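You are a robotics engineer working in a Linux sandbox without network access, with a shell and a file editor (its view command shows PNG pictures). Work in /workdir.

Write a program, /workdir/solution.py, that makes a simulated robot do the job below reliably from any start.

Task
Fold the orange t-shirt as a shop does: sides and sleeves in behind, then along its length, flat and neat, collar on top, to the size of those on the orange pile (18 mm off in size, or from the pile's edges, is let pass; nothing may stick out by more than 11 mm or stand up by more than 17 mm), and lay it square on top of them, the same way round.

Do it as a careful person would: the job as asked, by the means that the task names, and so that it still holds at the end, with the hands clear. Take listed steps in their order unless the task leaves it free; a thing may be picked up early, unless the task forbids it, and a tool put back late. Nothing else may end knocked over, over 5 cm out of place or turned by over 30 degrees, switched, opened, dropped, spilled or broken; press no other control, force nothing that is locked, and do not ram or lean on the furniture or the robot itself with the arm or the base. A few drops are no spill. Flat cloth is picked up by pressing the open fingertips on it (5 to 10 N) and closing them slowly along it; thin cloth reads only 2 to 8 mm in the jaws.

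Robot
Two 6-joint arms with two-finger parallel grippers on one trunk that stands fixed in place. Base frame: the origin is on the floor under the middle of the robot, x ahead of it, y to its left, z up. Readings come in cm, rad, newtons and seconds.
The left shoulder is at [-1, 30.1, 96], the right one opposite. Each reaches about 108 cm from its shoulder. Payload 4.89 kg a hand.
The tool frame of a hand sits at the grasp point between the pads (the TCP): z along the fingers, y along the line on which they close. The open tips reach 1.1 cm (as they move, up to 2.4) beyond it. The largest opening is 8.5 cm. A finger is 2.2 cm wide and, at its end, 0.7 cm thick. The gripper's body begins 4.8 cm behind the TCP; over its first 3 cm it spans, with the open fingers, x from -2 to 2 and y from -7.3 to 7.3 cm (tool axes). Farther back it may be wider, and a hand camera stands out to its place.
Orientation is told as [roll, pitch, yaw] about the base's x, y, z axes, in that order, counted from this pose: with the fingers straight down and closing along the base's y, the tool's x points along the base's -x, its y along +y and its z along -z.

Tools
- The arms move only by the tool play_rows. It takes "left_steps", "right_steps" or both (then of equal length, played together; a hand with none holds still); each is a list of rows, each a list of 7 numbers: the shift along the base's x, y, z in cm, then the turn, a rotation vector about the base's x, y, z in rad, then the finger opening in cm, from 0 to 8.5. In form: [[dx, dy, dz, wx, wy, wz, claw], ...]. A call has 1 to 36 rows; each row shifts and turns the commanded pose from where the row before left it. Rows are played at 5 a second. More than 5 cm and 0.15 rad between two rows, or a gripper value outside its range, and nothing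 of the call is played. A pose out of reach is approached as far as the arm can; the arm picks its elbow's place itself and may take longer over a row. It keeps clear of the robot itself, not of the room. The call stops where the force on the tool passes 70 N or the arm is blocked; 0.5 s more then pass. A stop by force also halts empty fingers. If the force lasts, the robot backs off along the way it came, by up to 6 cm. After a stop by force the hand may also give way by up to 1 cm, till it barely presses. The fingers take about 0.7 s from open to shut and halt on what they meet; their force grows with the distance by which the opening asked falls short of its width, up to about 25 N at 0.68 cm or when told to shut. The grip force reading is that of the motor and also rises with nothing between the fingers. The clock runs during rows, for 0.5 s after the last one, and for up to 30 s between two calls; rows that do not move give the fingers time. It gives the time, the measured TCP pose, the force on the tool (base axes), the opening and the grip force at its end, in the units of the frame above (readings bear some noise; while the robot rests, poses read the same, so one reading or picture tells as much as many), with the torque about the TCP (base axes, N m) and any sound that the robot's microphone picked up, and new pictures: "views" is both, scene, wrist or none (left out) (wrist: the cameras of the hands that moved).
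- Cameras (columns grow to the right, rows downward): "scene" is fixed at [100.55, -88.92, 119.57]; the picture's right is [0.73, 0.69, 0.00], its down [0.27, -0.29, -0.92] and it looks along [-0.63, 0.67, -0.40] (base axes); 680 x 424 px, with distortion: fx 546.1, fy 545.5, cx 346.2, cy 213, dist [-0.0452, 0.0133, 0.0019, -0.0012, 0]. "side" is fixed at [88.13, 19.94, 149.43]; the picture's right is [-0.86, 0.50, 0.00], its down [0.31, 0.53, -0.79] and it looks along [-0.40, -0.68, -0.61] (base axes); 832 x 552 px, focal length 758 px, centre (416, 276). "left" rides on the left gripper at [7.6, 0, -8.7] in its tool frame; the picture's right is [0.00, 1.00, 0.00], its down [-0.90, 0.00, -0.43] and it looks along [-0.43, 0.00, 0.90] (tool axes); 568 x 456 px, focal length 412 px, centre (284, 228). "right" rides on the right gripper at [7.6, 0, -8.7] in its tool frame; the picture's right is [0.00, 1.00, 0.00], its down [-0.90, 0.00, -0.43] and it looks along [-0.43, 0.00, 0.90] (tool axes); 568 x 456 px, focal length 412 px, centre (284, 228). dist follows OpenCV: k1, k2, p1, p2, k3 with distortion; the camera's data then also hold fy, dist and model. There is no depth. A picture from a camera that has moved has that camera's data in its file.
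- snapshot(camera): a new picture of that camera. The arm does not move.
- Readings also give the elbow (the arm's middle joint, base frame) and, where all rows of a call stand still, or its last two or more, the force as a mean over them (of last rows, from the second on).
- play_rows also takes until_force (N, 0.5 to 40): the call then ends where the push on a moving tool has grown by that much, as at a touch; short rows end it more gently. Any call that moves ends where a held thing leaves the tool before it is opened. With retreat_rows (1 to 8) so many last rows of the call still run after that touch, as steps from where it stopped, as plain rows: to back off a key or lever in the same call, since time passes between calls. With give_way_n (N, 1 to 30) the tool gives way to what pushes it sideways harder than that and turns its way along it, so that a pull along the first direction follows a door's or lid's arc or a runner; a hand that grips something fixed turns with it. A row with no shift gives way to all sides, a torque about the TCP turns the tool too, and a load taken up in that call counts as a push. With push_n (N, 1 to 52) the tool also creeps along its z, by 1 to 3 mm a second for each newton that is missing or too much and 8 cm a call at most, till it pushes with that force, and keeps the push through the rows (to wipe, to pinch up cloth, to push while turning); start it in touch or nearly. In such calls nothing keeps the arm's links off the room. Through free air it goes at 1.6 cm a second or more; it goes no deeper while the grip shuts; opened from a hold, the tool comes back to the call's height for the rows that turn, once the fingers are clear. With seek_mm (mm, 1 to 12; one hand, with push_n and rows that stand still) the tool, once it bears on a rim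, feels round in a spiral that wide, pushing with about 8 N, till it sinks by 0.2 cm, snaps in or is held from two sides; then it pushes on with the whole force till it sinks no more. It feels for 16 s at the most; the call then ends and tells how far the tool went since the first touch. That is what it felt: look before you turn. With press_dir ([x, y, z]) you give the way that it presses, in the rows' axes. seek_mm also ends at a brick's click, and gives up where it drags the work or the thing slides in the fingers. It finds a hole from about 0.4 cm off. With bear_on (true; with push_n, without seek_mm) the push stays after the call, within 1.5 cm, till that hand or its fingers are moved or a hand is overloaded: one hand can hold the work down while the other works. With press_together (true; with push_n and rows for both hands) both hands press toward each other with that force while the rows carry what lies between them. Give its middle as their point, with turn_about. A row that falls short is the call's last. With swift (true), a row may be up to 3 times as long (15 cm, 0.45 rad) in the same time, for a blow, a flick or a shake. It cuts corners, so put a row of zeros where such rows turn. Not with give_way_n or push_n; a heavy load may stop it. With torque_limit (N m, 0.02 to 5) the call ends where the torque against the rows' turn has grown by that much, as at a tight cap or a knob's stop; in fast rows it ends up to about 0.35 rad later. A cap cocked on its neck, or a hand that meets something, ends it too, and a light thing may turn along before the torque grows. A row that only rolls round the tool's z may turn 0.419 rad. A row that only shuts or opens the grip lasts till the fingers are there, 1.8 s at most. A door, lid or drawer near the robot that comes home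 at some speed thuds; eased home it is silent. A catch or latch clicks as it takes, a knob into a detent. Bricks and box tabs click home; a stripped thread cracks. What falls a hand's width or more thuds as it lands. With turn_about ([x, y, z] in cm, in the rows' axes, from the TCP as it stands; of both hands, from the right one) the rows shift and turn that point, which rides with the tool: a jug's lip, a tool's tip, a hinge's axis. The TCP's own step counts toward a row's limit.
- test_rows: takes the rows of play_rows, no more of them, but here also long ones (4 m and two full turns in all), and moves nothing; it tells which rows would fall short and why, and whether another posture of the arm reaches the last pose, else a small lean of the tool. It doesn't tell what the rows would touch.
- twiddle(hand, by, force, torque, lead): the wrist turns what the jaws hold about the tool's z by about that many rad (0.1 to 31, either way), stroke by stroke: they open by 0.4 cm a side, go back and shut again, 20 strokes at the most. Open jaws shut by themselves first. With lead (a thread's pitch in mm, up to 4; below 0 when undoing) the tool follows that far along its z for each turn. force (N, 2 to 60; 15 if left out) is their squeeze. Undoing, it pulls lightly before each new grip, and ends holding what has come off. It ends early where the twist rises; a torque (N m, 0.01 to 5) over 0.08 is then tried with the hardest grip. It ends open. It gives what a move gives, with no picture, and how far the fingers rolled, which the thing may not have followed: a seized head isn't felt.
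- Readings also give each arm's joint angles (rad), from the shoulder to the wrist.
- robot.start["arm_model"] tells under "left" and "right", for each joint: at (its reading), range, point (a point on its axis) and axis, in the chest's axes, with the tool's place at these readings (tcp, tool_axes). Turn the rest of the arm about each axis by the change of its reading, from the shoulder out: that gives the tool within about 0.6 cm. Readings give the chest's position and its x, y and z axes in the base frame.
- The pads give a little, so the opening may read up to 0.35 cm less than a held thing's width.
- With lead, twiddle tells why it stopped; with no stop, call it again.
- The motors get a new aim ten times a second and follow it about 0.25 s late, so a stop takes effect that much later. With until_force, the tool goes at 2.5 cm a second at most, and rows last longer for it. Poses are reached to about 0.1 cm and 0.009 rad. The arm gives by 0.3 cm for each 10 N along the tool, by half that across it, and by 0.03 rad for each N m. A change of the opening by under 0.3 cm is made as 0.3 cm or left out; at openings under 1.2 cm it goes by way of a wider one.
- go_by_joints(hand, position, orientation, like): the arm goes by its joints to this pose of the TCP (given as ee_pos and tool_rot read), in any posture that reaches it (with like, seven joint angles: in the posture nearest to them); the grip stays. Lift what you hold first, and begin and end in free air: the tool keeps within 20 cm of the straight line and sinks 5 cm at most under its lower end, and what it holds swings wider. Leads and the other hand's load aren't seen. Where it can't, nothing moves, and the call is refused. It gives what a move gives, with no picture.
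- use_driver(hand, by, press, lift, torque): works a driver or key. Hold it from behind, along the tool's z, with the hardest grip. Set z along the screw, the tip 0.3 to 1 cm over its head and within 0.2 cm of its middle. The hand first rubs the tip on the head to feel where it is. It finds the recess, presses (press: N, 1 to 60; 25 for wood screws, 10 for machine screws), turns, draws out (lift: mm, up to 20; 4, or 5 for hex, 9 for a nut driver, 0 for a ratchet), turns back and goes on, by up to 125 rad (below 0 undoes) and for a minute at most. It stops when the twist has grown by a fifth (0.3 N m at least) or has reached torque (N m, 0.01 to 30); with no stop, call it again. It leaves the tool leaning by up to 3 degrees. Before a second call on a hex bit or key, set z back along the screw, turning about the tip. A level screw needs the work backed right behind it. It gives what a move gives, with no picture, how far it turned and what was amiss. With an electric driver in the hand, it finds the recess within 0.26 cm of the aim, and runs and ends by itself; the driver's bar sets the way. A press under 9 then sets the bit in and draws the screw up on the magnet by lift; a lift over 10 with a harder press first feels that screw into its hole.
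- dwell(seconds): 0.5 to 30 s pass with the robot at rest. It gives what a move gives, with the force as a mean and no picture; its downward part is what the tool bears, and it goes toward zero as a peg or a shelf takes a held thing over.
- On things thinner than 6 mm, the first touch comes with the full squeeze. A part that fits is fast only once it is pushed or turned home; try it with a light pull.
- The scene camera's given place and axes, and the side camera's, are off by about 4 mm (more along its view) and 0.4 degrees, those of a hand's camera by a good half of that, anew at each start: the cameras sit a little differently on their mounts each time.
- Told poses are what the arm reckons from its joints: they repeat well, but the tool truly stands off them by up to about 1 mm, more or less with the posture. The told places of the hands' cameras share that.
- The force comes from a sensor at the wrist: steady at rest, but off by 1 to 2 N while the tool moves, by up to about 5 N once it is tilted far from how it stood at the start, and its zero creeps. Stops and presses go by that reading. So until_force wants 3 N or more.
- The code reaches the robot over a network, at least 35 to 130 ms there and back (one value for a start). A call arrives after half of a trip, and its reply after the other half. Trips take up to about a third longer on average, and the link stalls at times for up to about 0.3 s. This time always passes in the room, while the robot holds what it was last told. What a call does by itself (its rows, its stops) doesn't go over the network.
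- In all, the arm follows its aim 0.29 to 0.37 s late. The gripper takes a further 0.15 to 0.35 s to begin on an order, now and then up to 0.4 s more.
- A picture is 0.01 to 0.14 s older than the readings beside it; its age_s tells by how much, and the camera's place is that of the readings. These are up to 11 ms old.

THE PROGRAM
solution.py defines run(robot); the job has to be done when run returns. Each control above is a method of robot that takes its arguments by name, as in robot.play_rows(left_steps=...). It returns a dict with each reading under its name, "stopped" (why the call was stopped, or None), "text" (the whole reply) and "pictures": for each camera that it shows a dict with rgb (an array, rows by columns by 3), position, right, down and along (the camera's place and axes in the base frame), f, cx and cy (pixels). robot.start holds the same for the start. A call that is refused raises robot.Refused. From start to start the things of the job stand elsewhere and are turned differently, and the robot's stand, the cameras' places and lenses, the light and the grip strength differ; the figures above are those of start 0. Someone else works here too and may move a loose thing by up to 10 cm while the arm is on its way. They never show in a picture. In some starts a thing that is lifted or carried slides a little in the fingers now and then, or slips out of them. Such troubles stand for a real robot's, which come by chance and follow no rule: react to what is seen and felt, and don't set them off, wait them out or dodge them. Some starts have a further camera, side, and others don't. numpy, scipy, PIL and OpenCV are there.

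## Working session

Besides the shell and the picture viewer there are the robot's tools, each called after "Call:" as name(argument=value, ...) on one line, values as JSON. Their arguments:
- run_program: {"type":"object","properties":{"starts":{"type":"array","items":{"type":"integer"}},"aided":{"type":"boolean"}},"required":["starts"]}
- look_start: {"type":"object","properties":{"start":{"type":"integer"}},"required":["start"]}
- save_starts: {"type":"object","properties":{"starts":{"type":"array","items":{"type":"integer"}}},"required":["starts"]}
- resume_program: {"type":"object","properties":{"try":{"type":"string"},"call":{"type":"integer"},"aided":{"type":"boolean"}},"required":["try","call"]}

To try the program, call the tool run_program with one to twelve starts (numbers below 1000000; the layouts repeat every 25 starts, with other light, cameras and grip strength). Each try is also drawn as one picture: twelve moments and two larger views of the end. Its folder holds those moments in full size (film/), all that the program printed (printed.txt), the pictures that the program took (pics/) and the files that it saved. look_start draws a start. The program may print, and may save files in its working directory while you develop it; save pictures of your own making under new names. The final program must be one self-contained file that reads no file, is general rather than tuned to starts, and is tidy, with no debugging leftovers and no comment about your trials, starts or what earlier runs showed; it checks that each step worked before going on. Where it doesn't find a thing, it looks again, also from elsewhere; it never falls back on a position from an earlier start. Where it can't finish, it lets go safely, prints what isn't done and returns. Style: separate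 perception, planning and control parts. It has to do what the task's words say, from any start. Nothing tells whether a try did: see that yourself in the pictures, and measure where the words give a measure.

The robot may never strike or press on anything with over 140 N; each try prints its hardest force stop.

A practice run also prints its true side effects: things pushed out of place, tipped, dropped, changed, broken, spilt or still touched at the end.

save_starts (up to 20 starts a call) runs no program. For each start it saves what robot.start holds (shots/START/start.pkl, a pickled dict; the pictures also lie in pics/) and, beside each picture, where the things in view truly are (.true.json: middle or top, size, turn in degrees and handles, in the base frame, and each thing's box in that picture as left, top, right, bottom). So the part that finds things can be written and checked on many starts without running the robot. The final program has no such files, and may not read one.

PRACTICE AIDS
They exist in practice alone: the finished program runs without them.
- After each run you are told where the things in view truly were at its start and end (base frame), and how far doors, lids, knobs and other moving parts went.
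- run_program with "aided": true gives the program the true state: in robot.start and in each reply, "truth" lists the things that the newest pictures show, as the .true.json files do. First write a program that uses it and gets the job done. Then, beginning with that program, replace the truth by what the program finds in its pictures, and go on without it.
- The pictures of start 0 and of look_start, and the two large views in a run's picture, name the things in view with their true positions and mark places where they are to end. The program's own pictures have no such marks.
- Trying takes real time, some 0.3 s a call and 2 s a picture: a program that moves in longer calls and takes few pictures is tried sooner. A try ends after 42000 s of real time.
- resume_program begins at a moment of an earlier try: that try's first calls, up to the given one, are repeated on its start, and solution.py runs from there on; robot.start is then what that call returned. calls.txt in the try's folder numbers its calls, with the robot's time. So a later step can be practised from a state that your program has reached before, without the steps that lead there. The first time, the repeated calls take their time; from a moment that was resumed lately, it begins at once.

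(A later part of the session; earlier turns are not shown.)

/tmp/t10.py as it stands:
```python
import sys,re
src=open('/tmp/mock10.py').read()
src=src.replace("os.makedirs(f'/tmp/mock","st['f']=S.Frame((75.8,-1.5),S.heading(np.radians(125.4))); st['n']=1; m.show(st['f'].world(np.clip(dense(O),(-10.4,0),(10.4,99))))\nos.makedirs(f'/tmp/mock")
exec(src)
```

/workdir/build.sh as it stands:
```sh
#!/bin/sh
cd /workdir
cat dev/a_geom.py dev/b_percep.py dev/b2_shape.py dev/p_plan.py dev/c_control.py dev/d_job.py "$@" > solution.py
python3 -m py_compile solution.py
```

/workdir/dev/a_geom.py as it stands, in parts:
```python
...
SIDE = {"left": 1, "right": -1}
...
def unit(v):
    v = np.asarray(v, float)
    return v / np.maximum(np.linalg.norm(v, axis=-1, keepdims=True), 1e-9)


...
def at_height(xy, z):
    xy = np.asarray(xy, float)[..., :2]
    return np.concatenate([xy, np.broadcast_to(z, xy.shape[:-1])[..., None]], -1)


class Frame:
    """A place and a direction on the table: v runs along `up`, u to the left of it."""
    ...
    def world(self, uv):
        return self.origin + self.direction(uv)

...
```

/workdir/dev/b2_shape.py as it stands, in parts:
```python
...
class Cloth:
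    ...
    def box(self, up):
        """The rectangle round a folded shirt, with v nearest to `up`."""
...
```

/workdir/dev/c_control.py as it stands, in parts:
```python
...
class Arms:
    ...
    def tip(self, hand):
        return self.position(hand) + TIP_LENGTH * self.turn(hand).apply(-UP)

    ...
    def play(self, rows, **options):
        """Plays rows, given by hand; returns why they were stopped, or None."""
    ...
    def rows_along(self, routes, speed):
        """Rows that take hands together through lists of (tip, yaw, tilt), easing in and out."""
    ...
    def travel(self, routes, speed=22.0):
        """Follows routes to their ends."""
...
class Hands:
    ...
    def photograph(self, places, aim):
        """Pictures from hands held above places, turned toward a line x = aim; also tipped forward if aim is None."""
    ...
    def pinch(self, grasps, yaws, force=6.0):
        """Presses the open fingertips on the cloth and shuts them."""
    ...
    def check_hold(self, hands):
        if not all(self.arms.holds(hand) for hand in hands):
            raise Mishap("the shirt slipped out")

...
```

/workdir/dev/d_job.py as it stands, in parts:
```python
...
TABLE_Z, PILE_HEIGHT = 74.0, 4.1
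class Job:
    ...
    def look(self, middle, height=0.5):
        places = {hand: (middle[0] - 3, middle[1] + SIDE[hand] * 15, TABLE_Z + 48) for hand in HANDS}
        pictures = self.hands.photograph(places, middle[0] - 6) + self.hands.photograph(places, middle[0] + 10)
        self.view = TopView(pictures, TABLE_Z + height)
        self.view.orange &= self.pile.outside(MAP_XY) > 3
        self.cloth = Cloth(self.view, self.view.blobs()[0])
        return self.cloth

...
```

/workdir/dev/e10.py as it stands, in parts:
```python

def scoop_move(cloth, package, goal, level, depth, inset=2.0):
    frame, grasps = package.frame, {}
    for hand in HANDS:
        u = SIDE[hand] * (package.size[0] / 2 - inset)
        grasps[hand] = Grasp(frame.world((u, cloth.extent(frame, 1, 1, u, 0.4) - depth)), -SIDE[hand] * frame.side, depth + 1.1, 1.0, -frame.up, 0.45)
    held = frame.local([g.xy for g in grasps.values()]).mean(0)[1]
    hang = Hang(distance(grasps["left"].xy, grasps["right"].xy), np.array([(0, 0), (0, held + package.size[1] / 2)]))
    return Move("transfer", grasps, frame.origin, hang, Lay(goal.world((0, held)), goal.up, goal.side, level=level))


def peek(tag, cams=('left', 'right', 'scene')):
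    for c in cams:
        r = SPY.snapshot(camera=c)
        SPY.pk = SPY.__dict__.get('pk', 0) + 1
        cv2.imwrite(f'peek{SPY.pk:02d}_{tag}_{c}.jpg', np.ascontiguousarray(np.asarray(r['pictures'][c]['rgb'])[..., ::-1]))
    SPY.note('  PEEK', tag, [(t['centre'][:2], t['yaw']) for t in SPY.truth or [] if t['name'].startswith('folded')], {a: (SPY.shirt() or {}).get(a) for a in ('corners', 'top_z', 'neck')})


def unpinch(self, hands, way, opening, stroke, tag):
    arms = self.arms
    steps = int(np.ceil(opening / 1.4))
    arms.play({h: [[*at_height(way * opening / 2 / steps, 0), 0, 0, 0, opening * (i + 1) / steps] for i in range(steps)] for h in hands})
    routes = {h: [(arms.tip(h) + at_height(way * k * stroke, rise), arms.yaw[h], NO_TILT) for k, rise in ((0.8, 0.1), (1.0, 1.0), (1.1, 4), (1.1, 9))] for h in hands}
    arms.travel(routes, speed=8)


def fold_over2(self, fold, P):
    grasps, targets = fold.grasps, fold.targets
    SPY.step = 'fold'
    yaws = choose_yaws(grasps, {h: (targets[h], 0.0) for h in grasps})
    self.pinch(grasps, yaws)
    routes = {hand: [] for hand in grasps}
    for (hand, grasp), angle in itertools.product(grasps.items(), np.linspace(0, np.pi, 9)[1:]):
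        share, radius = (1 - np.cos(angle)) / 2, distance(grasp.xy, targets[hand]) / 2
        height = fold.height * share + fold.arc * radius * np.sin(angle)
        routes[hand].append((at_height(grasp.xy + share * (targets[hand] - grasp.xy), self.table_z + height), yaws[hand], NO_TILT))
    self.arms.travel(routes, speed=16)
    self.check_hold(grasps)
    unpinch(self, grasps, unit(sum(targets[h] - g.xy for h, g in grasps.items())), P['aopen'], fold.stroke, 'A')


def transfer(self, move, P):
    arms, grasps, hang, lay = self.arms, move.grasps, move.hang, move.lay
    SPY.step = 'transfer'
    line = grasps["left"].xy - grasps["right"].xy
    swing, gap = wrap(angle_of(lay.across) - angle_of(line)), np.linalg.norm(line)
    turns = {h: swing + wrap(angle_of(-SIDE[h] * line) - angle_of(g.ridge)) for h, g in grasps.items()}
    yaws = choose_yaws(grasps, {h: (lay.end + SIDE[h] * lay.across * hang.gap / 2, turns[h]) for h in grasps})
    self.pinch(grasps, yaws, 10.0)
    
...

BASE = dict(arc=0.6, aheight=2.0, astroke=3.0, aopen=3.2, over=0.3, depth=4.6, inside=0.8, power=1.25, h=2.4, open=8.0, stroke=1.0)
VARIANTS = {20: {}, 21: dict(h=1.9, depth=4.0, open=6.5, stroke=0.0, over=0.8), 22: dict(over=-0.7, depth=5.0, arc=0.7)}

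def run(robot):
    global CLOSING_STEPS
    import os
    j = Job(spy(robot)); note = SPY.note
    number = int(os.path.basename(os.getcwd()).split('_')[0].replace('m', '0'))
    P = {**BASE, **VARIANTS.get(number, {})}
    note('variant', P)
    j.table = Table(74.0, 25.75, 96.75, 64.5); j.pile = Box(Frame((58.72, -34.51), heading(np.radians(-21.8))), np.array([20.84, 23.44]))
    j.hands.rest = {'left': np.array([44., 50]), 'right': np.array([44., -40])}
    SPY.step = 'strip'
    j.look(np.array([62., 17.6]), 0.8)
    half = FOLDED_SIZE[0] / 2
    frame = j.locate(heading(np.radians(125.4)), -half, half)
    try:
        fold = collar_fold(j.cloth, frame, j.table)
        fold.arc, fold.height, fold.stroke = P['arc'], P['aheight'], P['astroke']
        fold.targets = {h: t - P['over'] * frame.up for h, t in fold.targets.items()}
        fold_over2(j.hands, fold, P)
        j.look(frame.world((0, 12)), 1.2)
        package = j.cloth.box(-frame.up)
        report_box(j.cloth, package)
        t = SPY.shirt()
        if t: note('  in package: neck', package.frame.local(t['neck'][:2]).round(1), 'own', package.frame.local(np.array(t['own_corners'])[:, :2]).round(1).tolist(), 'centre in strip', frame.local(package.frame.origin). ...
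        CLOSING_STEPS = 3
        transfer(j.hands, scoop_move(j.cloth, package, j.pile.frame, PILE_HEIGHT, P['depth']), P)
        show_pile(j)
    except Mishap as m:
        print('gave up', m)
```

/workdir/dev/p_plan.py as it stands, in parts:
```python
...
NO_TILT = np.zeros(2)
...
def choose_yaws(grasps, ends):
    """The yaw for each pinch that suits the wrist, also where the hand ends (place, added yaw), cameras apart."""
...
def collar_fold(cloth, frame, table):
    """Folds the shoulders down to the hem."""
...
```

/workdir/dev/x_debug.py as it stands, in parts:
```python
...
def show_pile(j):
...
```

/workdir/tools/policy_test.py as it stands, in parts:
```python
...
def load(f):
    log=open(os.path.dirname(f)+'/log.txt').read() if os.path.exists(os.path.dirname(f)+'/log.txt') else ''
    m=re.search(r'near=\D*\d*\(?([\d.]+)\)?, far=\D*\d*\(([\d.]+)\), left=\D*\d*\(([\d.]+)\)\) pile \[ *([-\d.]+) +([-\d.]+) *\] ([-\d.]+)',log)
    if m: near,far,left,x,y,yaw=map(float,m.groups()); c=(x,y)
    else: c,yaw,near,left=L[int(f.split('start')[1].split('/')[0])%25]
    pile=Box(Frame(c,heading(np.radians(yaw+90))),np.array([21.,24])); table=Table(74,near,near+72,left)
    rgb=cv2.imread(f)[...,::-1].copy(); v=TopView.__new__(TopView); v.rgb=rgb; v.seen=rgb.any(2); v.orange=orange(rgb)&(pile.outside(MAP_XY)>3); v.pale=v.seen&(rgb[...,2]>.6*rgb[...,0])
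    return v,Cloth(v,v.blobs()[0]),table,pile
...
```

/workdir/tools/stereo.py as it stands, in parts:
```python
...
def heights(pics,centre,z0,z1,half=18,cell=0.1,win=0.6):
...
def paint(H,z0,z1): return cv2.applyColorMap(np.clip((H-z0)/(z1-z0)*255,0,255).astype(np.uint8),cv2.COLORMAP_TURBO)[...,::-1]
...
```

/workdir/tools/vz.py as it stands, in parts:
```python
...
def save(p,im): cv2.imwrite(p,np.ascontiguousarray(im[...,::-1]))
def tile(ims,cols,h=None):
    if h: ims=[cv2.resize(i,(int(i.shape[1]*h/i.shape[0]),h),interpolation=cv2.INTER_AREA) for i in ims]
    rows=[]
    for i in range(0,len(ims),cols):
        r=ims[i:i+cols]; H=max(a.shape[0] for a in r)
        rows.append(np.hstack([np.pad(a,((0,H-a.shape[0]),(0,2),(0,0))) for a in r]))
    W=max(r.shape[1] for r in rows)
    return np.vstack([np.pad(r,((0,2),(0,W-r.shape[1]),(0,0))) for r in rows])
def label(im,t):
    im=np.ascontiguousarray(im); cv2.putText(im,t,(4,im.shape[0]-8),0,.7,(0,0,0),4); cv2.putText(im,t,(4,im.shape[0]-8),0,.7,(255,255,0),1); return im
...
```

View /workdir/view/m.jpg

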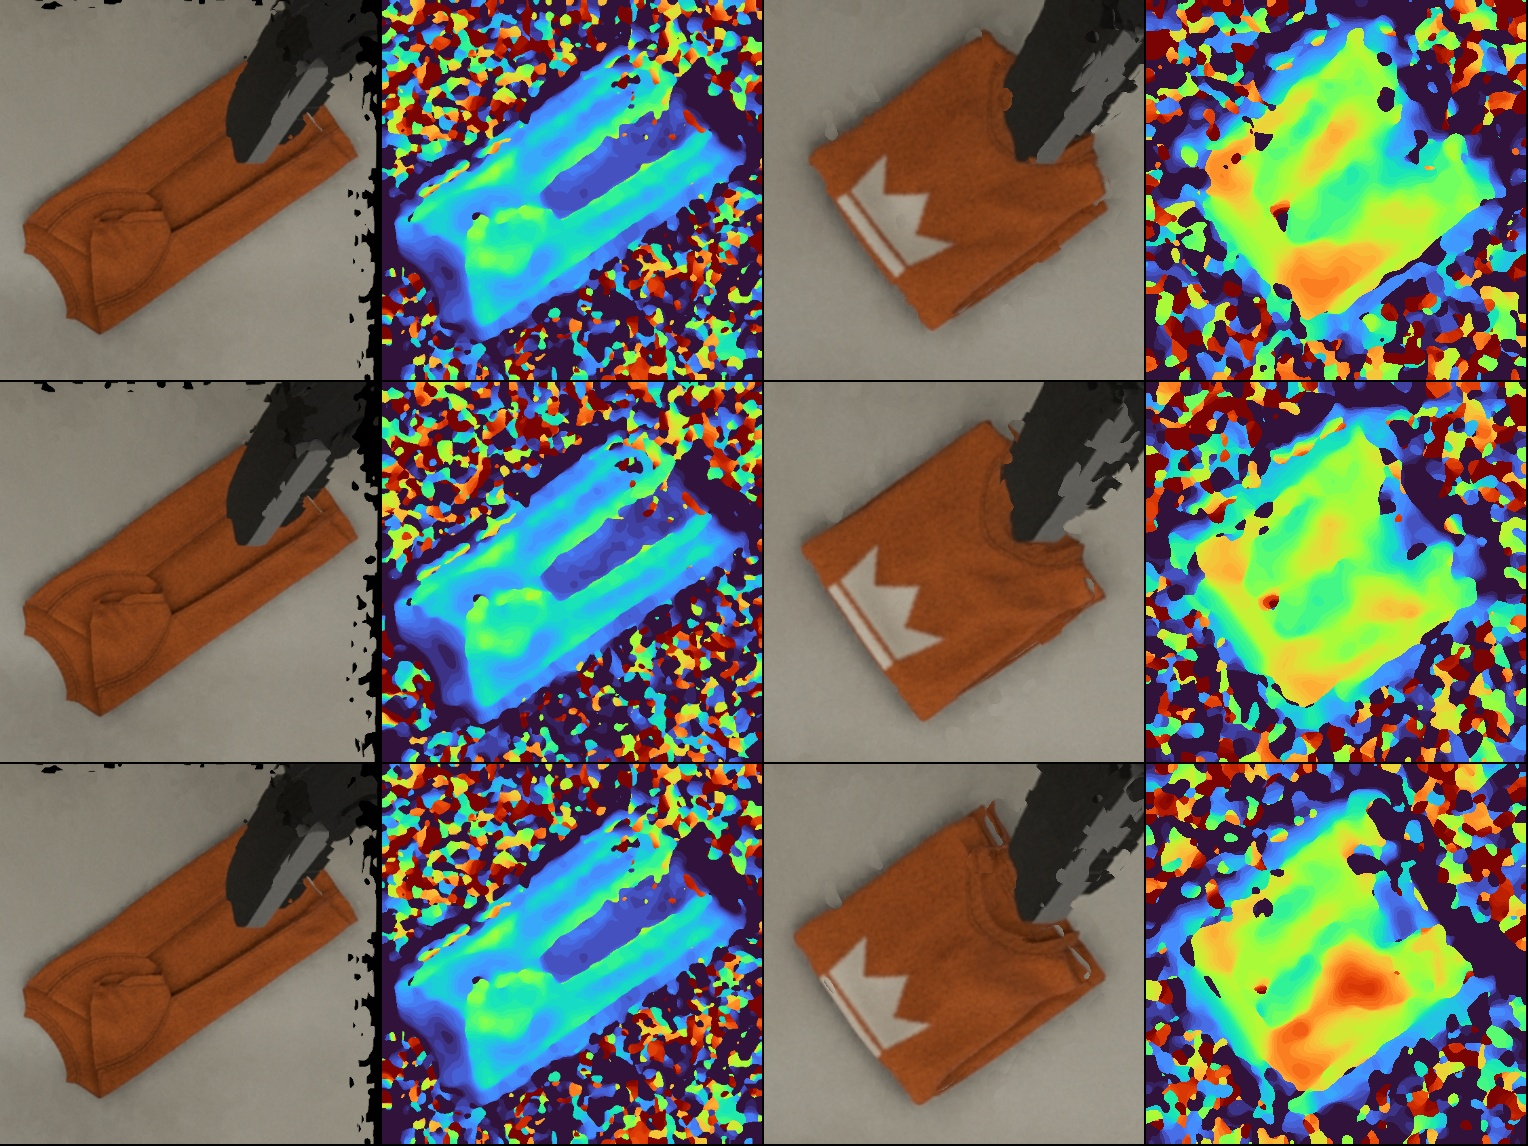

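```bash
cd /workdir && python3 - <<'E'
s=open('dev/e10.py').read()
a=s.index("def fold_over2"); b=s.index("def transfer(")
s=s[:a]+'''def let_go(self, hands, way, opening, stroke):
    arms = self.arms
    arms.play({h: [[0, 0, 0, 0, 0, 0, opening * k] for k in (0.25, 0.5, 0.75, 1, 1)] for h in hands})
    arms.travel({h: [(arms.tip(h) + at_height(way * k * stroke, rise), arms.yaw[h], NO_TILT) for k, rise in ((0.5, 1.5), (1, 4), (1, 9))] for h in hands}, speed=10)


def fold_over2(self, fold, P):
    grasps, targets = fold.grasps, fold.targets
    SPY.step = 'fold'
    yaws = choose_yaws(grasps, {h: (targets[h], 0.0) for h in grasps})
    self.pinch(grasps, yaws, P['force'])
    routes = {h: [(at_height(g.xy + share * (targets[h] - g.xy), self.table_z + height), yaws[h], NO_TILT) for share, height in P['path']] for h, g in grasps.items()}
    self.arms.travel(routes, speed=16)
    peek('Aend', ('right',))
    self.check_hold(grasps)
    way = unit(sum(targets[h] - g.xy for h, g in grasps.items()))
    if P['astroke']:
        unpinch(self, grasps, way, P['aopen'], P['astroke'], 'A')
    else:
        let_go(self, grasps, way, 7.0, 1.0)


'''+s[b:]
s=s.replace("""def scoop_move(cloth, package, goal, level, depth, inset=2.0):""","""def scoop_move(cloth, package, goal, level, depth, flip, inset=2.0):""")
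s=s.replace("u = SIDE[hand] * (package.size[0] / 2 - inset)","u = flip * SIDE[hand] * (package.size[0] / 2 - inset)").replace("-SIDE[hand] * frame.side, depth + 1.1","-flip * SIDE[hand] * frame.side, depth + 1.1")
a=s.index("BASE = "); b=s.index("def run(")
s=s[:a]+'''LOW = [(0.02, 2.5), (0.12, 5), (0.3, 7), (0.5, 7), (0.75, 5), (0.92, 3.2), (1, 2.2)]
HIGH = [(0.02, 3), (0.15, 10), (0.35, 14.5), (0.55, 15), (0.75, 12), (0.92, 6), (1, 2.4)]
BASE = dict(B=False, path=LOW, dip=0.0, force=6.0, astroke=3.0, aopen=3.2, over=0.7, depth=4.4, inside=1.2, ahead=0.5, power=1.25, h=2.2, open=8.0, stroke=1.0)
VARIANTS = {23: {}, 24: dict(dip=0.35, force=9.0, astroke=0), 25: dict(B=True, path=HIGH, dip=0.35, force=9.0, astroke=0, over=1.0), 26: dict(B=True, path=HIGH, over=1.0)}


def stereo_pile(j):
    x, y = j.pile.frame.origin
    for dy in (-7, 7):
        j.hands.photograph({"right": (x - 2, y + dy, TABLE_Z + 40)}, x)


'''+s[b:]
s=s.replace("""        fold = collar_fold(j.cloth, frame, j.table)
        fold.arc, fold.height, fold.stroke = P['arc'], P['aheight'], P['astroke']
        fold.targets = {h: t - P['over'] * frame.up for h, t in fold.targets.items()}
""","""        sense = 1 if P['B'] else -1
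        fold = (length_fold if P['B'] else collar_fold)(j.cloth, frame, j.table)
        fold.targets = {h: t + sense * P['over'] * frame.up for h, t in fold.targets.items()}
        for g in fold.grasps.values(): g.dip = P['dip']
        CLOSING_STEPS = 3 if P['dip'] else 2
""").replace("j.look(frame.world((0, 12)), 1.2)","j.look(frame.world((0, 35 if P['B'] else 12)), 1.2)").replace("j.cloth.box(-frame.up)","j.cloth.box(sense * frame.up)")
s=s.replace("scoop_move(j.cloth, package, j.pile.frame, PILE_HEIGHT, P['depth'])","scoop_move(j.cloth, package, Frame(j.pile.frame.world((0, P['ahead'])), j.pile.frame.up), PILE_HEIGHT, P['depth'], -sense)").replace("        show_pile(j)\n","        show_pile(j); stereo_pile(j)\n").replace("inside=1.2","inside=0.8")
open('dev/e10.py','w').write(s)
E
./build.sh dev/x_debug.py dev/e10.py && python3 /tmp/t10.py 1
cat > tools/st2.py <<'E'
import sys,glob,re; sys.path.insert(0,'tools')
from stereo import *
ims=[]
for d in sys.argv[1:]:
    fs=[f for f in sorted(glob.glob(d+'/pics/*.png')) if 'left' in f or 'right' in f]
    pics=[load(f) for f in fs]; log=open(d+'/log.txt').read(); tag=d.split('/')[-1][:3]
    c=[np.array(x.split(),float) for x in re.findall(r'BOX \[([^\]]*)\]',log)]
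    for sel,cc,z in (([p for p in pics if p['position'][2]>128][-4:],c[0],74),(pics[-3:],c[-1],78.1)):
        H,q,rgb=heights(sel,cc,z-1,z+6,half=17)
        r,g=rgb[...,0].astype(int),rgb[...,1].astype(int); m=cv2.erode((r-g>.2*(r+g)).astype(np.uint8),np.ones((9,9)))>0; m&=q>.3
        print(d,z,np.percentile(H[m]-z,[50,90,99,99.8]).round(1))
        ims+=[label(cv2.resize(a,(380,380)),tag) for a in (rgb,paint(H,z,z+4.5))]
save('view/s.jpg',tile(ims,4))
E
```

```text
ok 1 56 2
```

Call:
resume_program(try="011_start26", call=111, aided=true)

```text
start 26: the program ran to its end; ended at 316 s after 38 calls; force stops 0; side effects: none; picture: runs/023_start26/film.png
truly, at the start (base frame, cm): orange t-shirt middle [61.3, 6.3, 77.5], its own corners (two of the hem, then the upper outer ends) [[53.9, 9.4, 74.2], [61.6, 8.5, 74.1], [59.4, -3.6, 74.1], [58.1, 15.2, 74.3]], the middle of its top edge [68.2, -1.8, 74.2], 17% lying open; folded orange t-shirt middle [59.0, -34.4, 77.1], turned -112.0 degrees; folded orange t-shirt middle [60.0, -34.1, 75.0], turned -115.0 degrees
truly, at the end (base frame, cm): orange t-shirt middle [54.5, -27.0, 77.4], its own corners (two of the hem, then the upper outer ends) [[75.3, -34.3, 77.7], [70.8, -42.7, 77.8], [50.8, -19.2, 77.1], [42.9, -22.2, 76.6]], the middle of its top edge [47.4, -21.7, 74.1], 39% lying open; folded orange t-shirt middle [59.0, -34.4, 77.1], turned -112.0 degrees; folded orange t-shirt middle [60.0, -34.1, 75.0], turned -115.0 degrees
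```

Call:
resume_program(try="011_start26", call=111, aided=true)

```text
start 26: the program ran to its end; ended at 318 s after 38 calls; force stops 0; side effects: none; picture: runs/024_start26/film.png
truly, at the start (base frame, cm): orange t-shirt middle [61.3, 6.3, 77.5], its own corners (two of the hem, then the upper outer ends) [[53.9, 9.4, 74.2], [61.6, 8.5, 74.1], [59.4, -3.6, 74.1], [58.1, 15.2, 74.3]], the middle of its top edge [68.2, -1.8, 74.2], 17% lying open; folded orange t-shirt middle [59.0, -34.4, 77.1], turned -112.0 degrees; folded orange t-shirt middle [60.0, -34.1, 75.0], turned -115.0 degrees
truly, at the end (base frame, cm): orange t-shirt middle [53.6, -27.4, 77.5], its own corners (two of the hem, then the upper outer ends) [[73.0, -34.8, 79.5], [69.3, -44.8, 78.6], [50.5, -18.4, 75.9], [42.9, -22.5, 77.0]], the middle of its top edge [47.3, -21.3, 74.1], 40% lying open; folded orange t-shirt middle [59.0, -34.4, 77.1], turned -112.0 degrees; folded orange t-shirt middle [60.0, -34.1, 75.0], turned -115.0 degrees
```

Call:
resume_program(try="011_start26", call=111, aided=true)

```text
start 26: the program ran to its end; ended at 315 s after 38 calls; force stops 0; side effects: none; picture: runs/025_start26/film.png
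truly, at the start (base frame, cm): orange t-shirt middle [61.3, 6.3, 77.5], its own corners (two of the hem, then the upper outer ends) [[53.9, 9.4, 74.2], [61.6, 8.5, 74.1], [59.4, -3.6, 74.1], [58.1, 15.2, 74.3]], the middle of its top edge [68.2, -1.8, 74.2], 17% lying open; folded orange t-shirt middle [59.0, -34.4, 77.1], turned -112.0 degrees; folded orange t-shirt middle [60.0, -34.1, 75.0], turned -115.0 degrees
truly, at the end (base frame, cm): orange t-shirt middle [58.4, -34.5, 79.6], its own corners (two of the hem, then the upper outer ends) [[66.6, -34.0, 81.4], [61.9, -42.0, 82.4], [59.9, -31.3, 79.4], [57.0, -39.5, 79.5]], the middle of its top edge [62.3, -36.0, 81.0], 25% lying open; folded orange t-shirt middle [59.0, -34.4, 77.1], turned -112.0 degrees; folded orange t-shirt middle [60.0, -34.1, 75.0], turned -115.0 degrees
```

Call:
resume_program(try="011_start26", call=111, aided=true)

```text
start 26: the program ran to its end; ended at 314 s after 38 calls; force stops 0; side effects: none; picture: runs/026_start26/film.png
truly, at the start (base frame, cm): orange t-shirt middle [61.3, 6.3, 77.5], its own corners (two of the hem, then the upper outer ends) [[53.9, 9.4, 74.2], [61.6, 8.5, 74.1], [59.4, -3.6, 74.1], [58.1, 15.2, 74.3]], the middle of its top edge [68.2, -1.8, 74.2], 17% lying open; folded orange t-shirt middle [59.0, -34.4, 77.1], turned -112.0 degrees; folded orange t-shirt middle [60.0, -34.1, 75.0], turned -115.0 degrees
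truly, at the end (base frame, cm): orange t-shirt middle [58.7, -34.4, 79.3], its own corners (two of the hem, then the upper outer ends) [[70.5, -34.9, 80.7], [64.3, -42.9, 79.7], [59.6, -31.5, 79.5], [56.5, -38.5, 79.4]], the middle of its top edge [67.2, -38.2, 79.6], 29% lying open; folded orange t-shirt middle [59.0, -34.4, 77.1], turned -112.0 degrees; folded orange t-shirt middle [60.0, -34.1, 75.0], turned -115.0 degrees
```

```bash
cd /workdir && for r in 023 024 025 026; do grep -E "in package|true corners|PEEK (Aend)|BOX|reach|truth 2" runs/${r}_start26/log.txt | cut -c1-260; done; python3 tools/cmp.py runs/02[3456]_start26; python3 tools/st2.py runs/02[3456]_start26
```

```text
  PEEK Aend [([60.0, -34.1], -115.0), ([59.0, -34.4], -112.0)] {'corners': [[56.9, 7.7, 76.1], [71.1, -13.8, 74.2], [88.8, -2.1, 74.6], [74.6, 19.5, 75.3]], 'top_z': 78.8, 'neck': [74.7, 1.3, 77.0]}
  truth 2 fold {'own_corners': [[82.2, -4.3, 75.3], [75.2, -10.3, 75.2], [71.9, 9.8, 74.5], [66.9, 3.8, 75.2]], 'neck': [75.3, -0.2, 74.7], 'top_z': 77.7, 'lies_open': 0.33, 'corners': [[56.9, 7.9, 76.0], [71.1, -13.8, 74.2], [88.8, -2.2, 74.6], [74.6, 19.5, 7
  BOX [72.4  3.1] -56.1 [21.8 26.6]
  in package: neck [0.6 4.3] own [[4.0, 11.6], [-5.2, 12.6], [3.3, -5.9], [-4.2, -3.7]] centre in strip [0.  5.7]
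  BOX [ 58.7 -34.5] -21.8 [20.8 23.4]
  true corners in pile frame [[4.1, -25.1], [-7.9, 13.5], [10.0, 15.9], [19.0, -12.8]] neck [  7.7 -15.3] 74.1 top 82.1
  PEEK Aend [([60.0, -34.1], -115.0), ([59.0, -34.4], -112.0)] {'corners': [[56.6, 7.2, 75.4], [70.8, -13.3, 74.2], [88.4, -1.5, 74.5], [73.5, 20.0, 75.6]], 'top_z': 77.2, 'neck': [73.8, 2.3, 76.5]}
  truth 2 fold {'own_corners': [[81.9, -3.6, 75.3], [74.9, -9.7, 75.2], [73.5, 8.6, 75.4], [66.8, 2.9, 75.6]], 'neck': [76.0, -1.0, 75.3], 'top_z': 77.7, 'lies_open': 0.32, 'corners': [[56.5, 7.2, 75.3], [70.8, -13.3, 74.2], [88.5, -1.5, 74.5], [73.5, 20.1, 75
  BOX [71.9  3.4] -54.6 [21.5 26.4]
  in package: neck [0.8 6. ] own [[4.1, 11.5], [-5.1, 12.5], [4.3, -3.3], [-4.4, -2.5]] centre in strip [0.3 6.3]
  BOX [ 58.7 -34.5] -21.8 [20.8 23.4]
  true corners in pile frame [[3.6, -25.0], [-10.5, 12.8], [10.8, 14.0], [19.3, -13.2]] neck [  8.  -15.5] 74.1 top 82.7
#9 [41s] t=262.4 n=5   L[82.2,4.2,76.7] [-0.24,-0.16,-2.5] F[5.3,-2.6,9.7] o0.73 g6.2 R[68.1,-5.2,76.7] [0.29,-0.18,0.59] F[1.8,-3.4,8.0] o0.75 g7.9 left hand out of reach, approached as far as the arm can: row 4 (row 4: joint 3 at its end (1 is at the shoulde
  PEEK Aend [] {'corners': [[40.9, 31.0, 74.4], [52.9, 12.9, 75.2], [69.9, 25.7, 74.4], [58.2, 42.3, 74.2]], 'top_z': 77.9, 'neck': [49.1, 37.5, 74.2]}
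  truth 2 fold {'own_corners': [[52.1, 38.5, 74.9], [43.9, 33.6, 74.5], [57.6, 31.3, 75.0], [50.1, 26.7, 75.1]], 'neck': [49.2, 37.5, 74.2], 'top_z': 78.0, 'lies_open': 0.28, 'corners': [[40.4, 30.0, 76.2], [52.9, 12.9, 75.1], [70.0, 25.6, 76.3], [58.4, 42.3, 
  BOX [54.7 28.4] 124.7 [21.2 24.9]
  in package: neck [-0.6 10.7] own [[-3.6, 9.8], [5.9, 10.5], [-4.0, 0.8], [4.8, 1.3]] centre in strip [-0.2 36.6]
  BOX [ 58.7 -34.5] -21.8 [20.8 23.4]
  true corners in pile frame [[-11.0, -8.8], [-10.2, 9.0], [10.1, 9.3], [10.1, -10.5]] neck [-0.1  3.9] 81.0 top 84.2
  PEEK Aend [] {'corners': [[40.8, 30.9, 74.4], [53.2, 13.0, 75.1], [70.0, 26.0, 76.3], [57.7, 42.7, 74.4]], 'top_z': 77.7, 'neck': [48.8, 37.6, 74.2]}
  truth 2 fold {'own_corners': [[52.1, 39.1, 74.8], [43.6, 34.0, 74.6], [57.3, 31.6, 75.1], [49.8, 27.0, 75.1]], 'neck': [48.8, 37.8, 74.2], 'top_z': 77.5, 'lies_open': 0.28, 'corners': [[40.7, 31.4, 76.0], [52.8, 13.1, 75.0], [69.9, 25.8, 76.3], [56.1, 43.4, 
  BOX [54.6 28.7] 125.0 [21.2 24.9]
  in package: neck [-0.5 10.8] own [[-4.0, 10.0], [5.9, 10.7], [-3.9, 0.8], [4.8, 1.4]] centre in strip [-0.2 36.9]
  BOX [ 58.7 -34.5] -21.8 [20.8 23.4]
  true corners in pile frame [[-10.9, -9.7], [-8.1, 12.8], [10.3, 13.8], [10.6, -10.4]] neck [-0.3  9.2] 79.6 top 82.7
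runs/023_start26 74 [2.4 3.3 3.8 3.8]
runs/023_start26 78.1 [1.1 2.1 3.1 3.6]
runs/024_start26 74 [2.2 2.7 3.1 3.2]
runs/024_start26 78.1 [1.  2.2 4.1 4.4]
runs/025_start26 74 [2.1 2.8 3.2 3.5]
runs/025_start26 78.1 [2.7 4.1 5.5 5.7]
runs/026_start26 74 [2.1 2.7 3.2 3.3]
runs/026_start26 78.1 [2.3 2.9 3.3 4.2]
```

View /workdir/view/m.jpg

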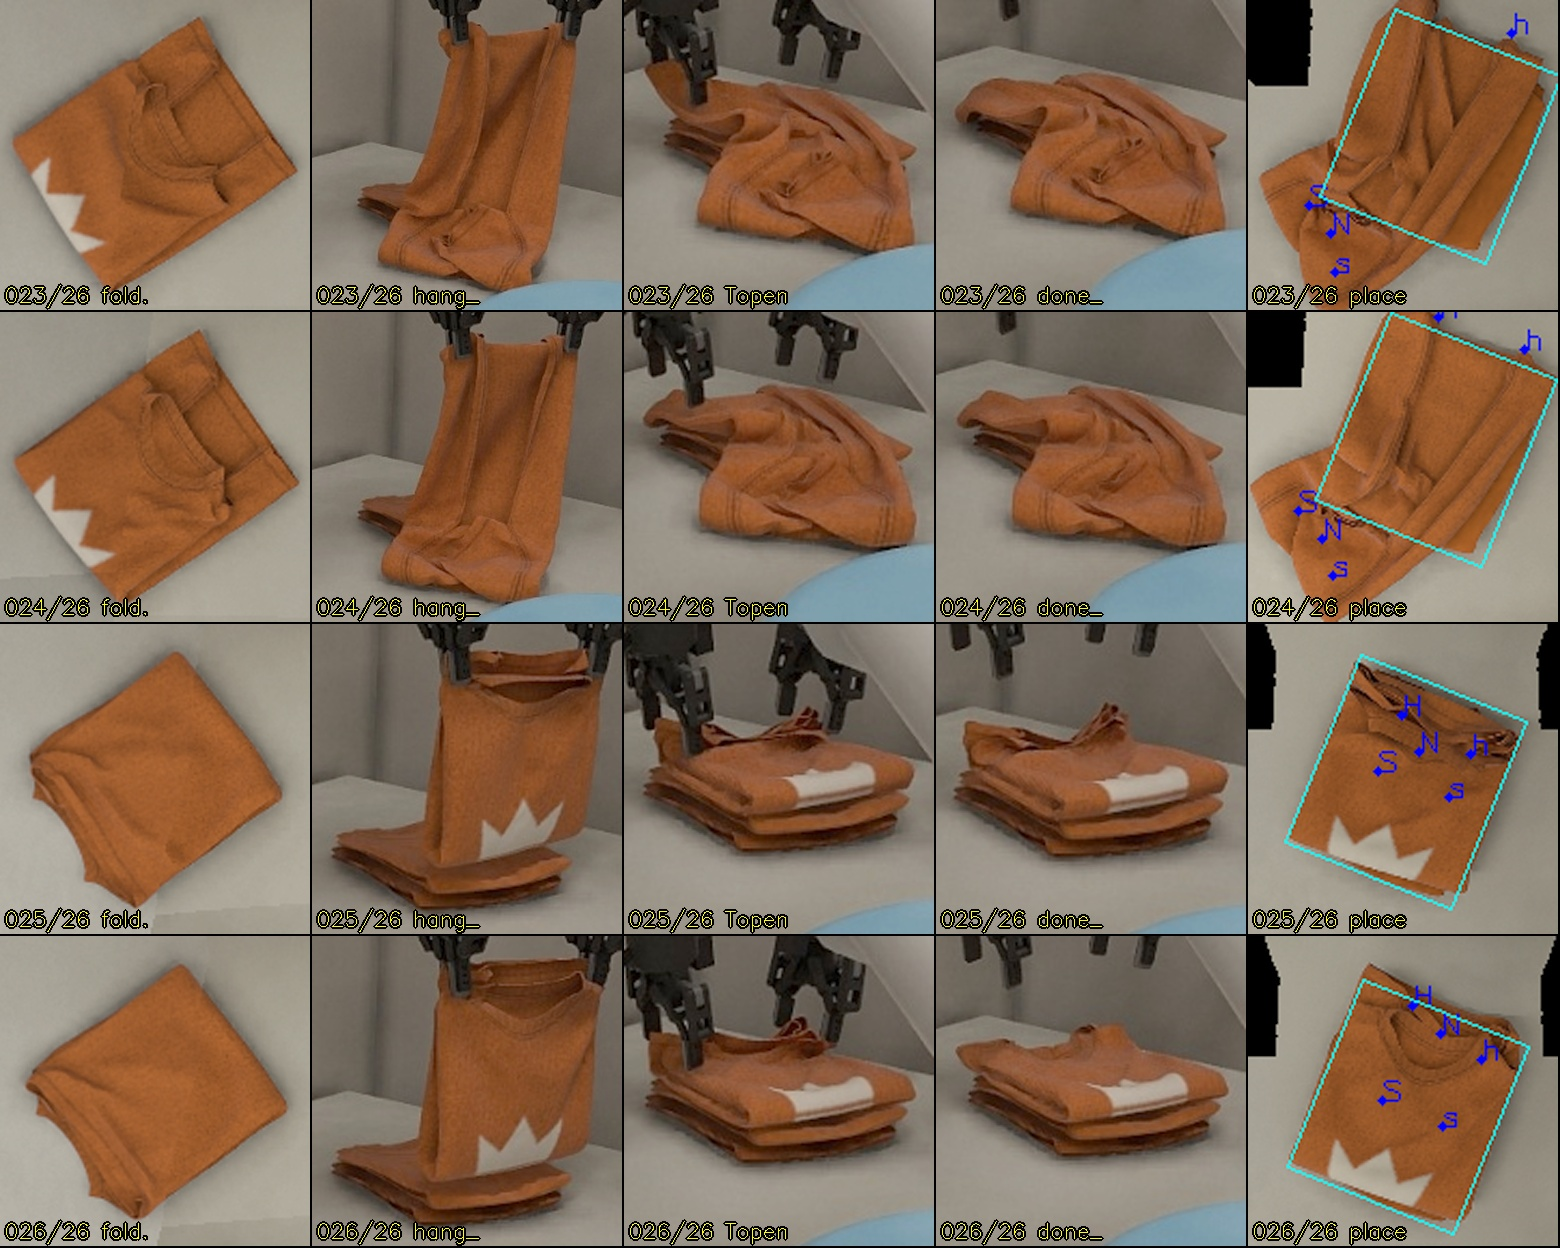

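View /workdir/view/s.jpg

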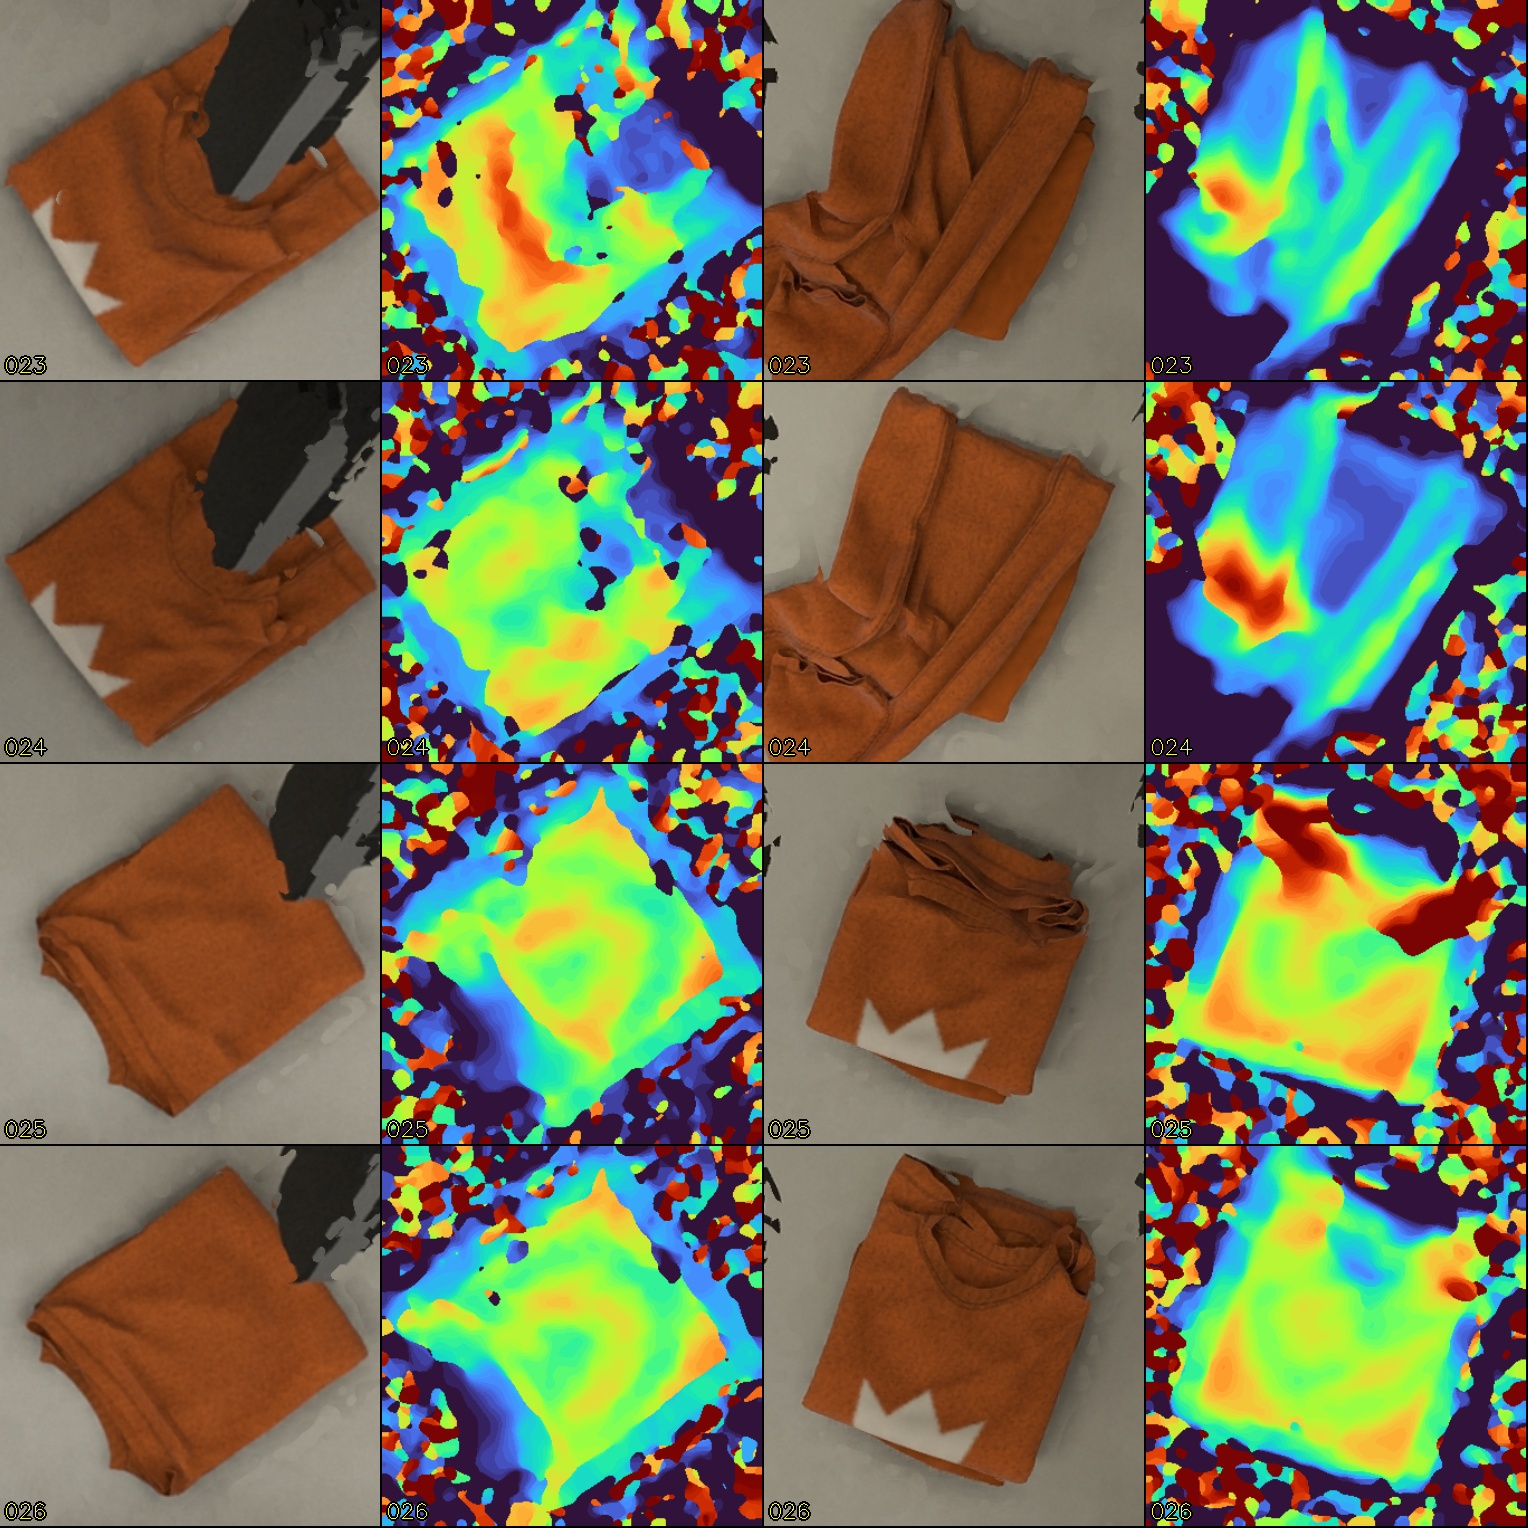

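```bash
cd /workdir && python3 - <<'E'
s=open('dev/e10.py').read()
a=s.index("VARIANTS = "); b=s.index("def stereo_pile")
s=s[:a]+'''def boxy(H): return [(0.02, 2.5), (0.12, .63 * H), (0.3, .95 * H), (0.5, H), (0.8, H), (0.92, .84 * H), (0.98, .5 * H), (1, 2.2)]
def ell(k): return [((1 - np.cos(a)) / 2, 2.1 * (1 - np.cos(a)) / 2 + k * 19.7 * np.sin(a)) for a in np.linspace(0, np.pi, 9)[1:]]
BASE.update(speed=16, only=True)
VARIANTS = {27: dict(path=boxy(9.5)), 28: dict(path=ell(0.5)), 29: dict(path=boxy(8)), 30: dict(path=boxy(11), speed=24), 31: dict(path=ell(0.6), speed=55), 32: dict(path=ell(0.5), speed=24)}


'''+s[b:]
s=s.replace("    self.arms.travel(routes, speed=16)\n    peek('Aend', ('right',))","    if P['speed'] > 25: self.arms.play({h: r + [[0] * 7] for h, r in self.arms.rows_along(routes, P['speed']).items()}, swift=True)\n    else: self.arms.travel(routes, speed=P['speed'])")
s=s.replace("        CLOSING_STEPS = 3\n        transfer","        if P['only']: return\n        CLOSING_STEPS = 3\n        transfer")
open('dev/e10.py','w').write(s)
E
./build.sh dev/x_debug.py dev/e10.py && sed -i "s/P = {\*\*BASE, \*\*VARIANTS.get(number, {})}/P = {**BASE, **VARIANTS.get(number, VARIANTS[min(VARIANTS)])}/" dev/e10.py && ./build.sh dev/x_debug.py dev/e10.py && python3 /tmp/t10.py 1
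cat > tools/st3.py <<'E'
import sys,glob,re; sys.path.insert(0,'tools')
from stereo import *
ims=[]
for d in sys.argv[1:]:
    fs=[f for f in sorted(glob.glob(d+'/pics/*.png')) if 'left' in f or 'right' in f]
    pics=[load(f) for f in fs]; log=open(d+'/log.txt').read(); tag=d.split('/')[-1][:3]
    c=[np.array(x.split(),float) for x in re.findall(r'BOX \[([^\]]*)\]',log)]
    H,q,rgb=heights([p for p in pics if p['position'][2]>128][-4:][::-1],c[0],73,80,half=17)
    r,g=rgb[...,0].astype(int),rgb[...,1].astype(int); m=cv2.erode((r-g>.2*(r+g)).astype(np.uint8),np.ones((9,9)))>0; m&=q>.3
    print(d,np.percentile(H[m]-74,[50,90,99,99.8]).round(1))
    ims+=[label(cv2.resize(a,(260,260),interpolation=cv2.INTER_AREA),tag) for a in (rgb,paint(H,74,78.5))]
save('view/s.jpg',tile(ims,6))
E
```

```text
ok 1 25 1
```

Call:
resume_program(try="011_start26", call=111, aided=true)

```text
start 26: the program ran to its end; ended at 277 s after 18 calls; force stops 0; side effects: none; picture: runs/027_start26/film.png
truly, at the start (base frame, cm): orange t-shirt middle [61.3, 6.3, 77.5], its own corners (two of the hem, then the upper outer ends) [[53.9, 9.4, 74.2], [61.6, 8.5, 74.1], [59.4, -3.6, 74.1], [58.1, 15.2, 74.3]], the middle of its top edge [68.2, -1.8, 74.2], 17% lying open; folded orange t-shirt middle [59.0, -34.4, 77.1], turned -112.0 degrees; folded orange t-shirt middle [60.0, -34.1, 75.0], turned -115.0 degrees
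truly, at the end (base frame, cm): orange t-shirt middle [69.4, 8.0, 75.1], its own corners (two of the hem, then the upper outer ends) [[78.6, 1.5, 75.1], [71.3, -4.5, 75.0], [73.4, 8.9, 74.9], [66.6, 3.2, 75.6]], the middle of its top edge [75.8, -0.9, 74.7], 29% lying open
```

Call:
resume_program(try="011_start26", call=111, aided=true)

```text
start 26: the program ran to its end; ended at 278 s after 18 calls; force stops 0; side effects: none; picture: runs/028_start26/film.png
truly, at the start (base frame, cm): orange t-shirt middle [61.3, 6.3, 77.5], its own corners (two of the hem, then the upper outer ends) [[53.9, 9.4, 74.2], [61.6, 8.5, 74.1], [59.4, -3.6, 74.1], [58.1, 15.2, 74.3]], the middle of its top edge [68.2, -1.8, 74.2], 17% lying open; folded orange t-shirt middle [59.0, -34.4, 77.1], turned -112.0 degrees; folded orange t-shirt middle [60.0, -34.1, 75.0], turned -115.0 degrees
truly, at the end (base frame, cm): orange t-shirt middle [69.6, 7.9, 75.1], its own corners (two of the hem, then the upper outer ends) [[78.8, 1.2, 75.2], [71.7, -4.7, 75.1], [73.4, 8.9, 75.3], [66.5, 3.4, 75.8]], the middle of its top edge [75.8, -0.3, 74.8], 29% lying open
```

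Call:
resume_program(try="011_start26", call=111, aided=true)

```text
start 26: the program ran to its end; ended at 278 s after 18 calls; force stops 0; side effects: none; picture: runs/029_start26/film.png
truly, at the start (base frame, cm): orange t-shirt middle [61.3, 6.3, 77.5], its own corners (two of the hem, then the upper outer ends) [[53.9, 9.4, 74.2], [61.6, 8.5, 74.1], [59.4, -3.6, 74.1], [58.1, 15.2, 74.3]], the middle of its top edge [68.2, -1.8, 74.2], 17% lying open; folded orange t-shirt middle [59.0, -34.4, 77.1], turned -112.0 degrees; folded orange t-shirt middle [60.0, -34.1, 75.0], turned -115.0 degrees
truly, at the end (base frame, cm): orange t-shirt middle [69.8, 7.9, 75.1], its own corners (two of the hem, then the upper outer ends) [[78.8, 0.9, 75.2], [71.6, -5.0, 75.1], [73.3, 8.9, 75.4], [67.2, 3.4, 75.2]], the middle of its top edge [75.6, -0.3, 74.7], 29% lying open
```

Call:
resume_program(try="011_start26", call=111, aided=true)

```text
start 26: the program ran to its end; ended at 277 s after 18 calls; force stops 0; side effects: none; picture: runs/030_start26/film.png
truly, at the start (base frame, cm): orange t-shirt middle [61.3, 6.3, 77.5], its own corners (two of the hem, then the upper outer ends) [[53.9, 9.4, 74.2], [61.6, 8.5, 74.1], [59.4, -3.6, 74.1], [58.1, 15.2, 74.3]], the middle of its top edge [68.2, -1.8, 74.2], 17% lying open; folded orange t-shirt middle [59.0, -34.4, 77.1], turned -112.0 degrees; folded orange t-shirt middle [60.0, -34.1, 75.0], turned -115.0 degrees
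truly, at the end (base frame, cm): orange t-shirt middle [69.5, 7.9, 75.2], its own corners (two of the hem, then the upper outer ends) [[78.4, 1.9, 75.1], [71.3, -4.0, 75.0], [73.8, 8.5, 75.5], [67.1, 2.5, 75.6]], the middle of its top edge [76.4, -1.2, 75.0], 29% lying open
```

Call:
resume_program(try="011_start26", call=111, aided=true)

```text
start 26: the program ran to its end; ended at 276 s after 18 calls; force stops 0; side effects: none; picture: runs/031_start26/film.png
truly, at the start (base frame, cm): orange t-shirt middle [61.3, 6.3, 77.5], its own corners (two of the hem, then the upper outer ends) [[53.9, 9.4, 74.2], [61.6, 8.5, 74.1], [59.4, -3.6, 74.1], [58.1, 15.2, 74.3]], the middle of its top edge [68.2, -1.8, 74.2], 17% lying open; folded orange t-shirt middle [59.0, -34.4, 77.1], turned -112.0 degrees; folded orange t-shirt middle [60.0, -34.1, 75.0], turned -115.0 degrees
truly, at the end (base frame, cm): orange t-shirt middle [69.6, 7.9, 75.1], its own corners (two of the hem, then the upper outer ends) [[78.7, 1.1, 75.1], [71.5, -4.7, 75.0], [72.5, 9.0, 75.0], [66.5, 3.5, 75.2]], the middle of its top edge [76.1, -0.9, 74.7], 29% lying open
```

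Call:
resume_program(try="011_start26", call=111, aided=true)

```text
start 26: the program ran to its end; ended at 277 s after 18 calls; force stops 0; side effects: none; picture: runs/032_start26/film.png
truly, at the start (base frame, cm): orange t-shirt middle [61.3, 6.3, 77.5], its own corners (two of the hem, then the upper outer ends) [[53.9, 9.4, 74.2], [61.6, 8.5, 74.1], [59.4, -3.6, 74.1], [58.1, 15.2, 74.3]], the middle of its top edge [68.2, -1.8, 74.2], 17% lying open; folded orange t-shirt middle [59.0, -34.4, 77.1], turned -112.0 degrees; folded orange t-shirt middle [60.0, -34.1, 75.0], turned -115.0 degrees
truly, at the end (base frame, cm): orange t-shirt middle [69.8, 7.9, 75.1], its own corners (two of the hem, then the upper outer ends) [[78.8, 0.8, 75.1], [71.5, -4.9, 75.1], [73.4, 9.0, 75.5], [66.9, 3.3, 75.4]], the middle of its top edge [75.9, -0.9, 74.7], 29% lying open
```

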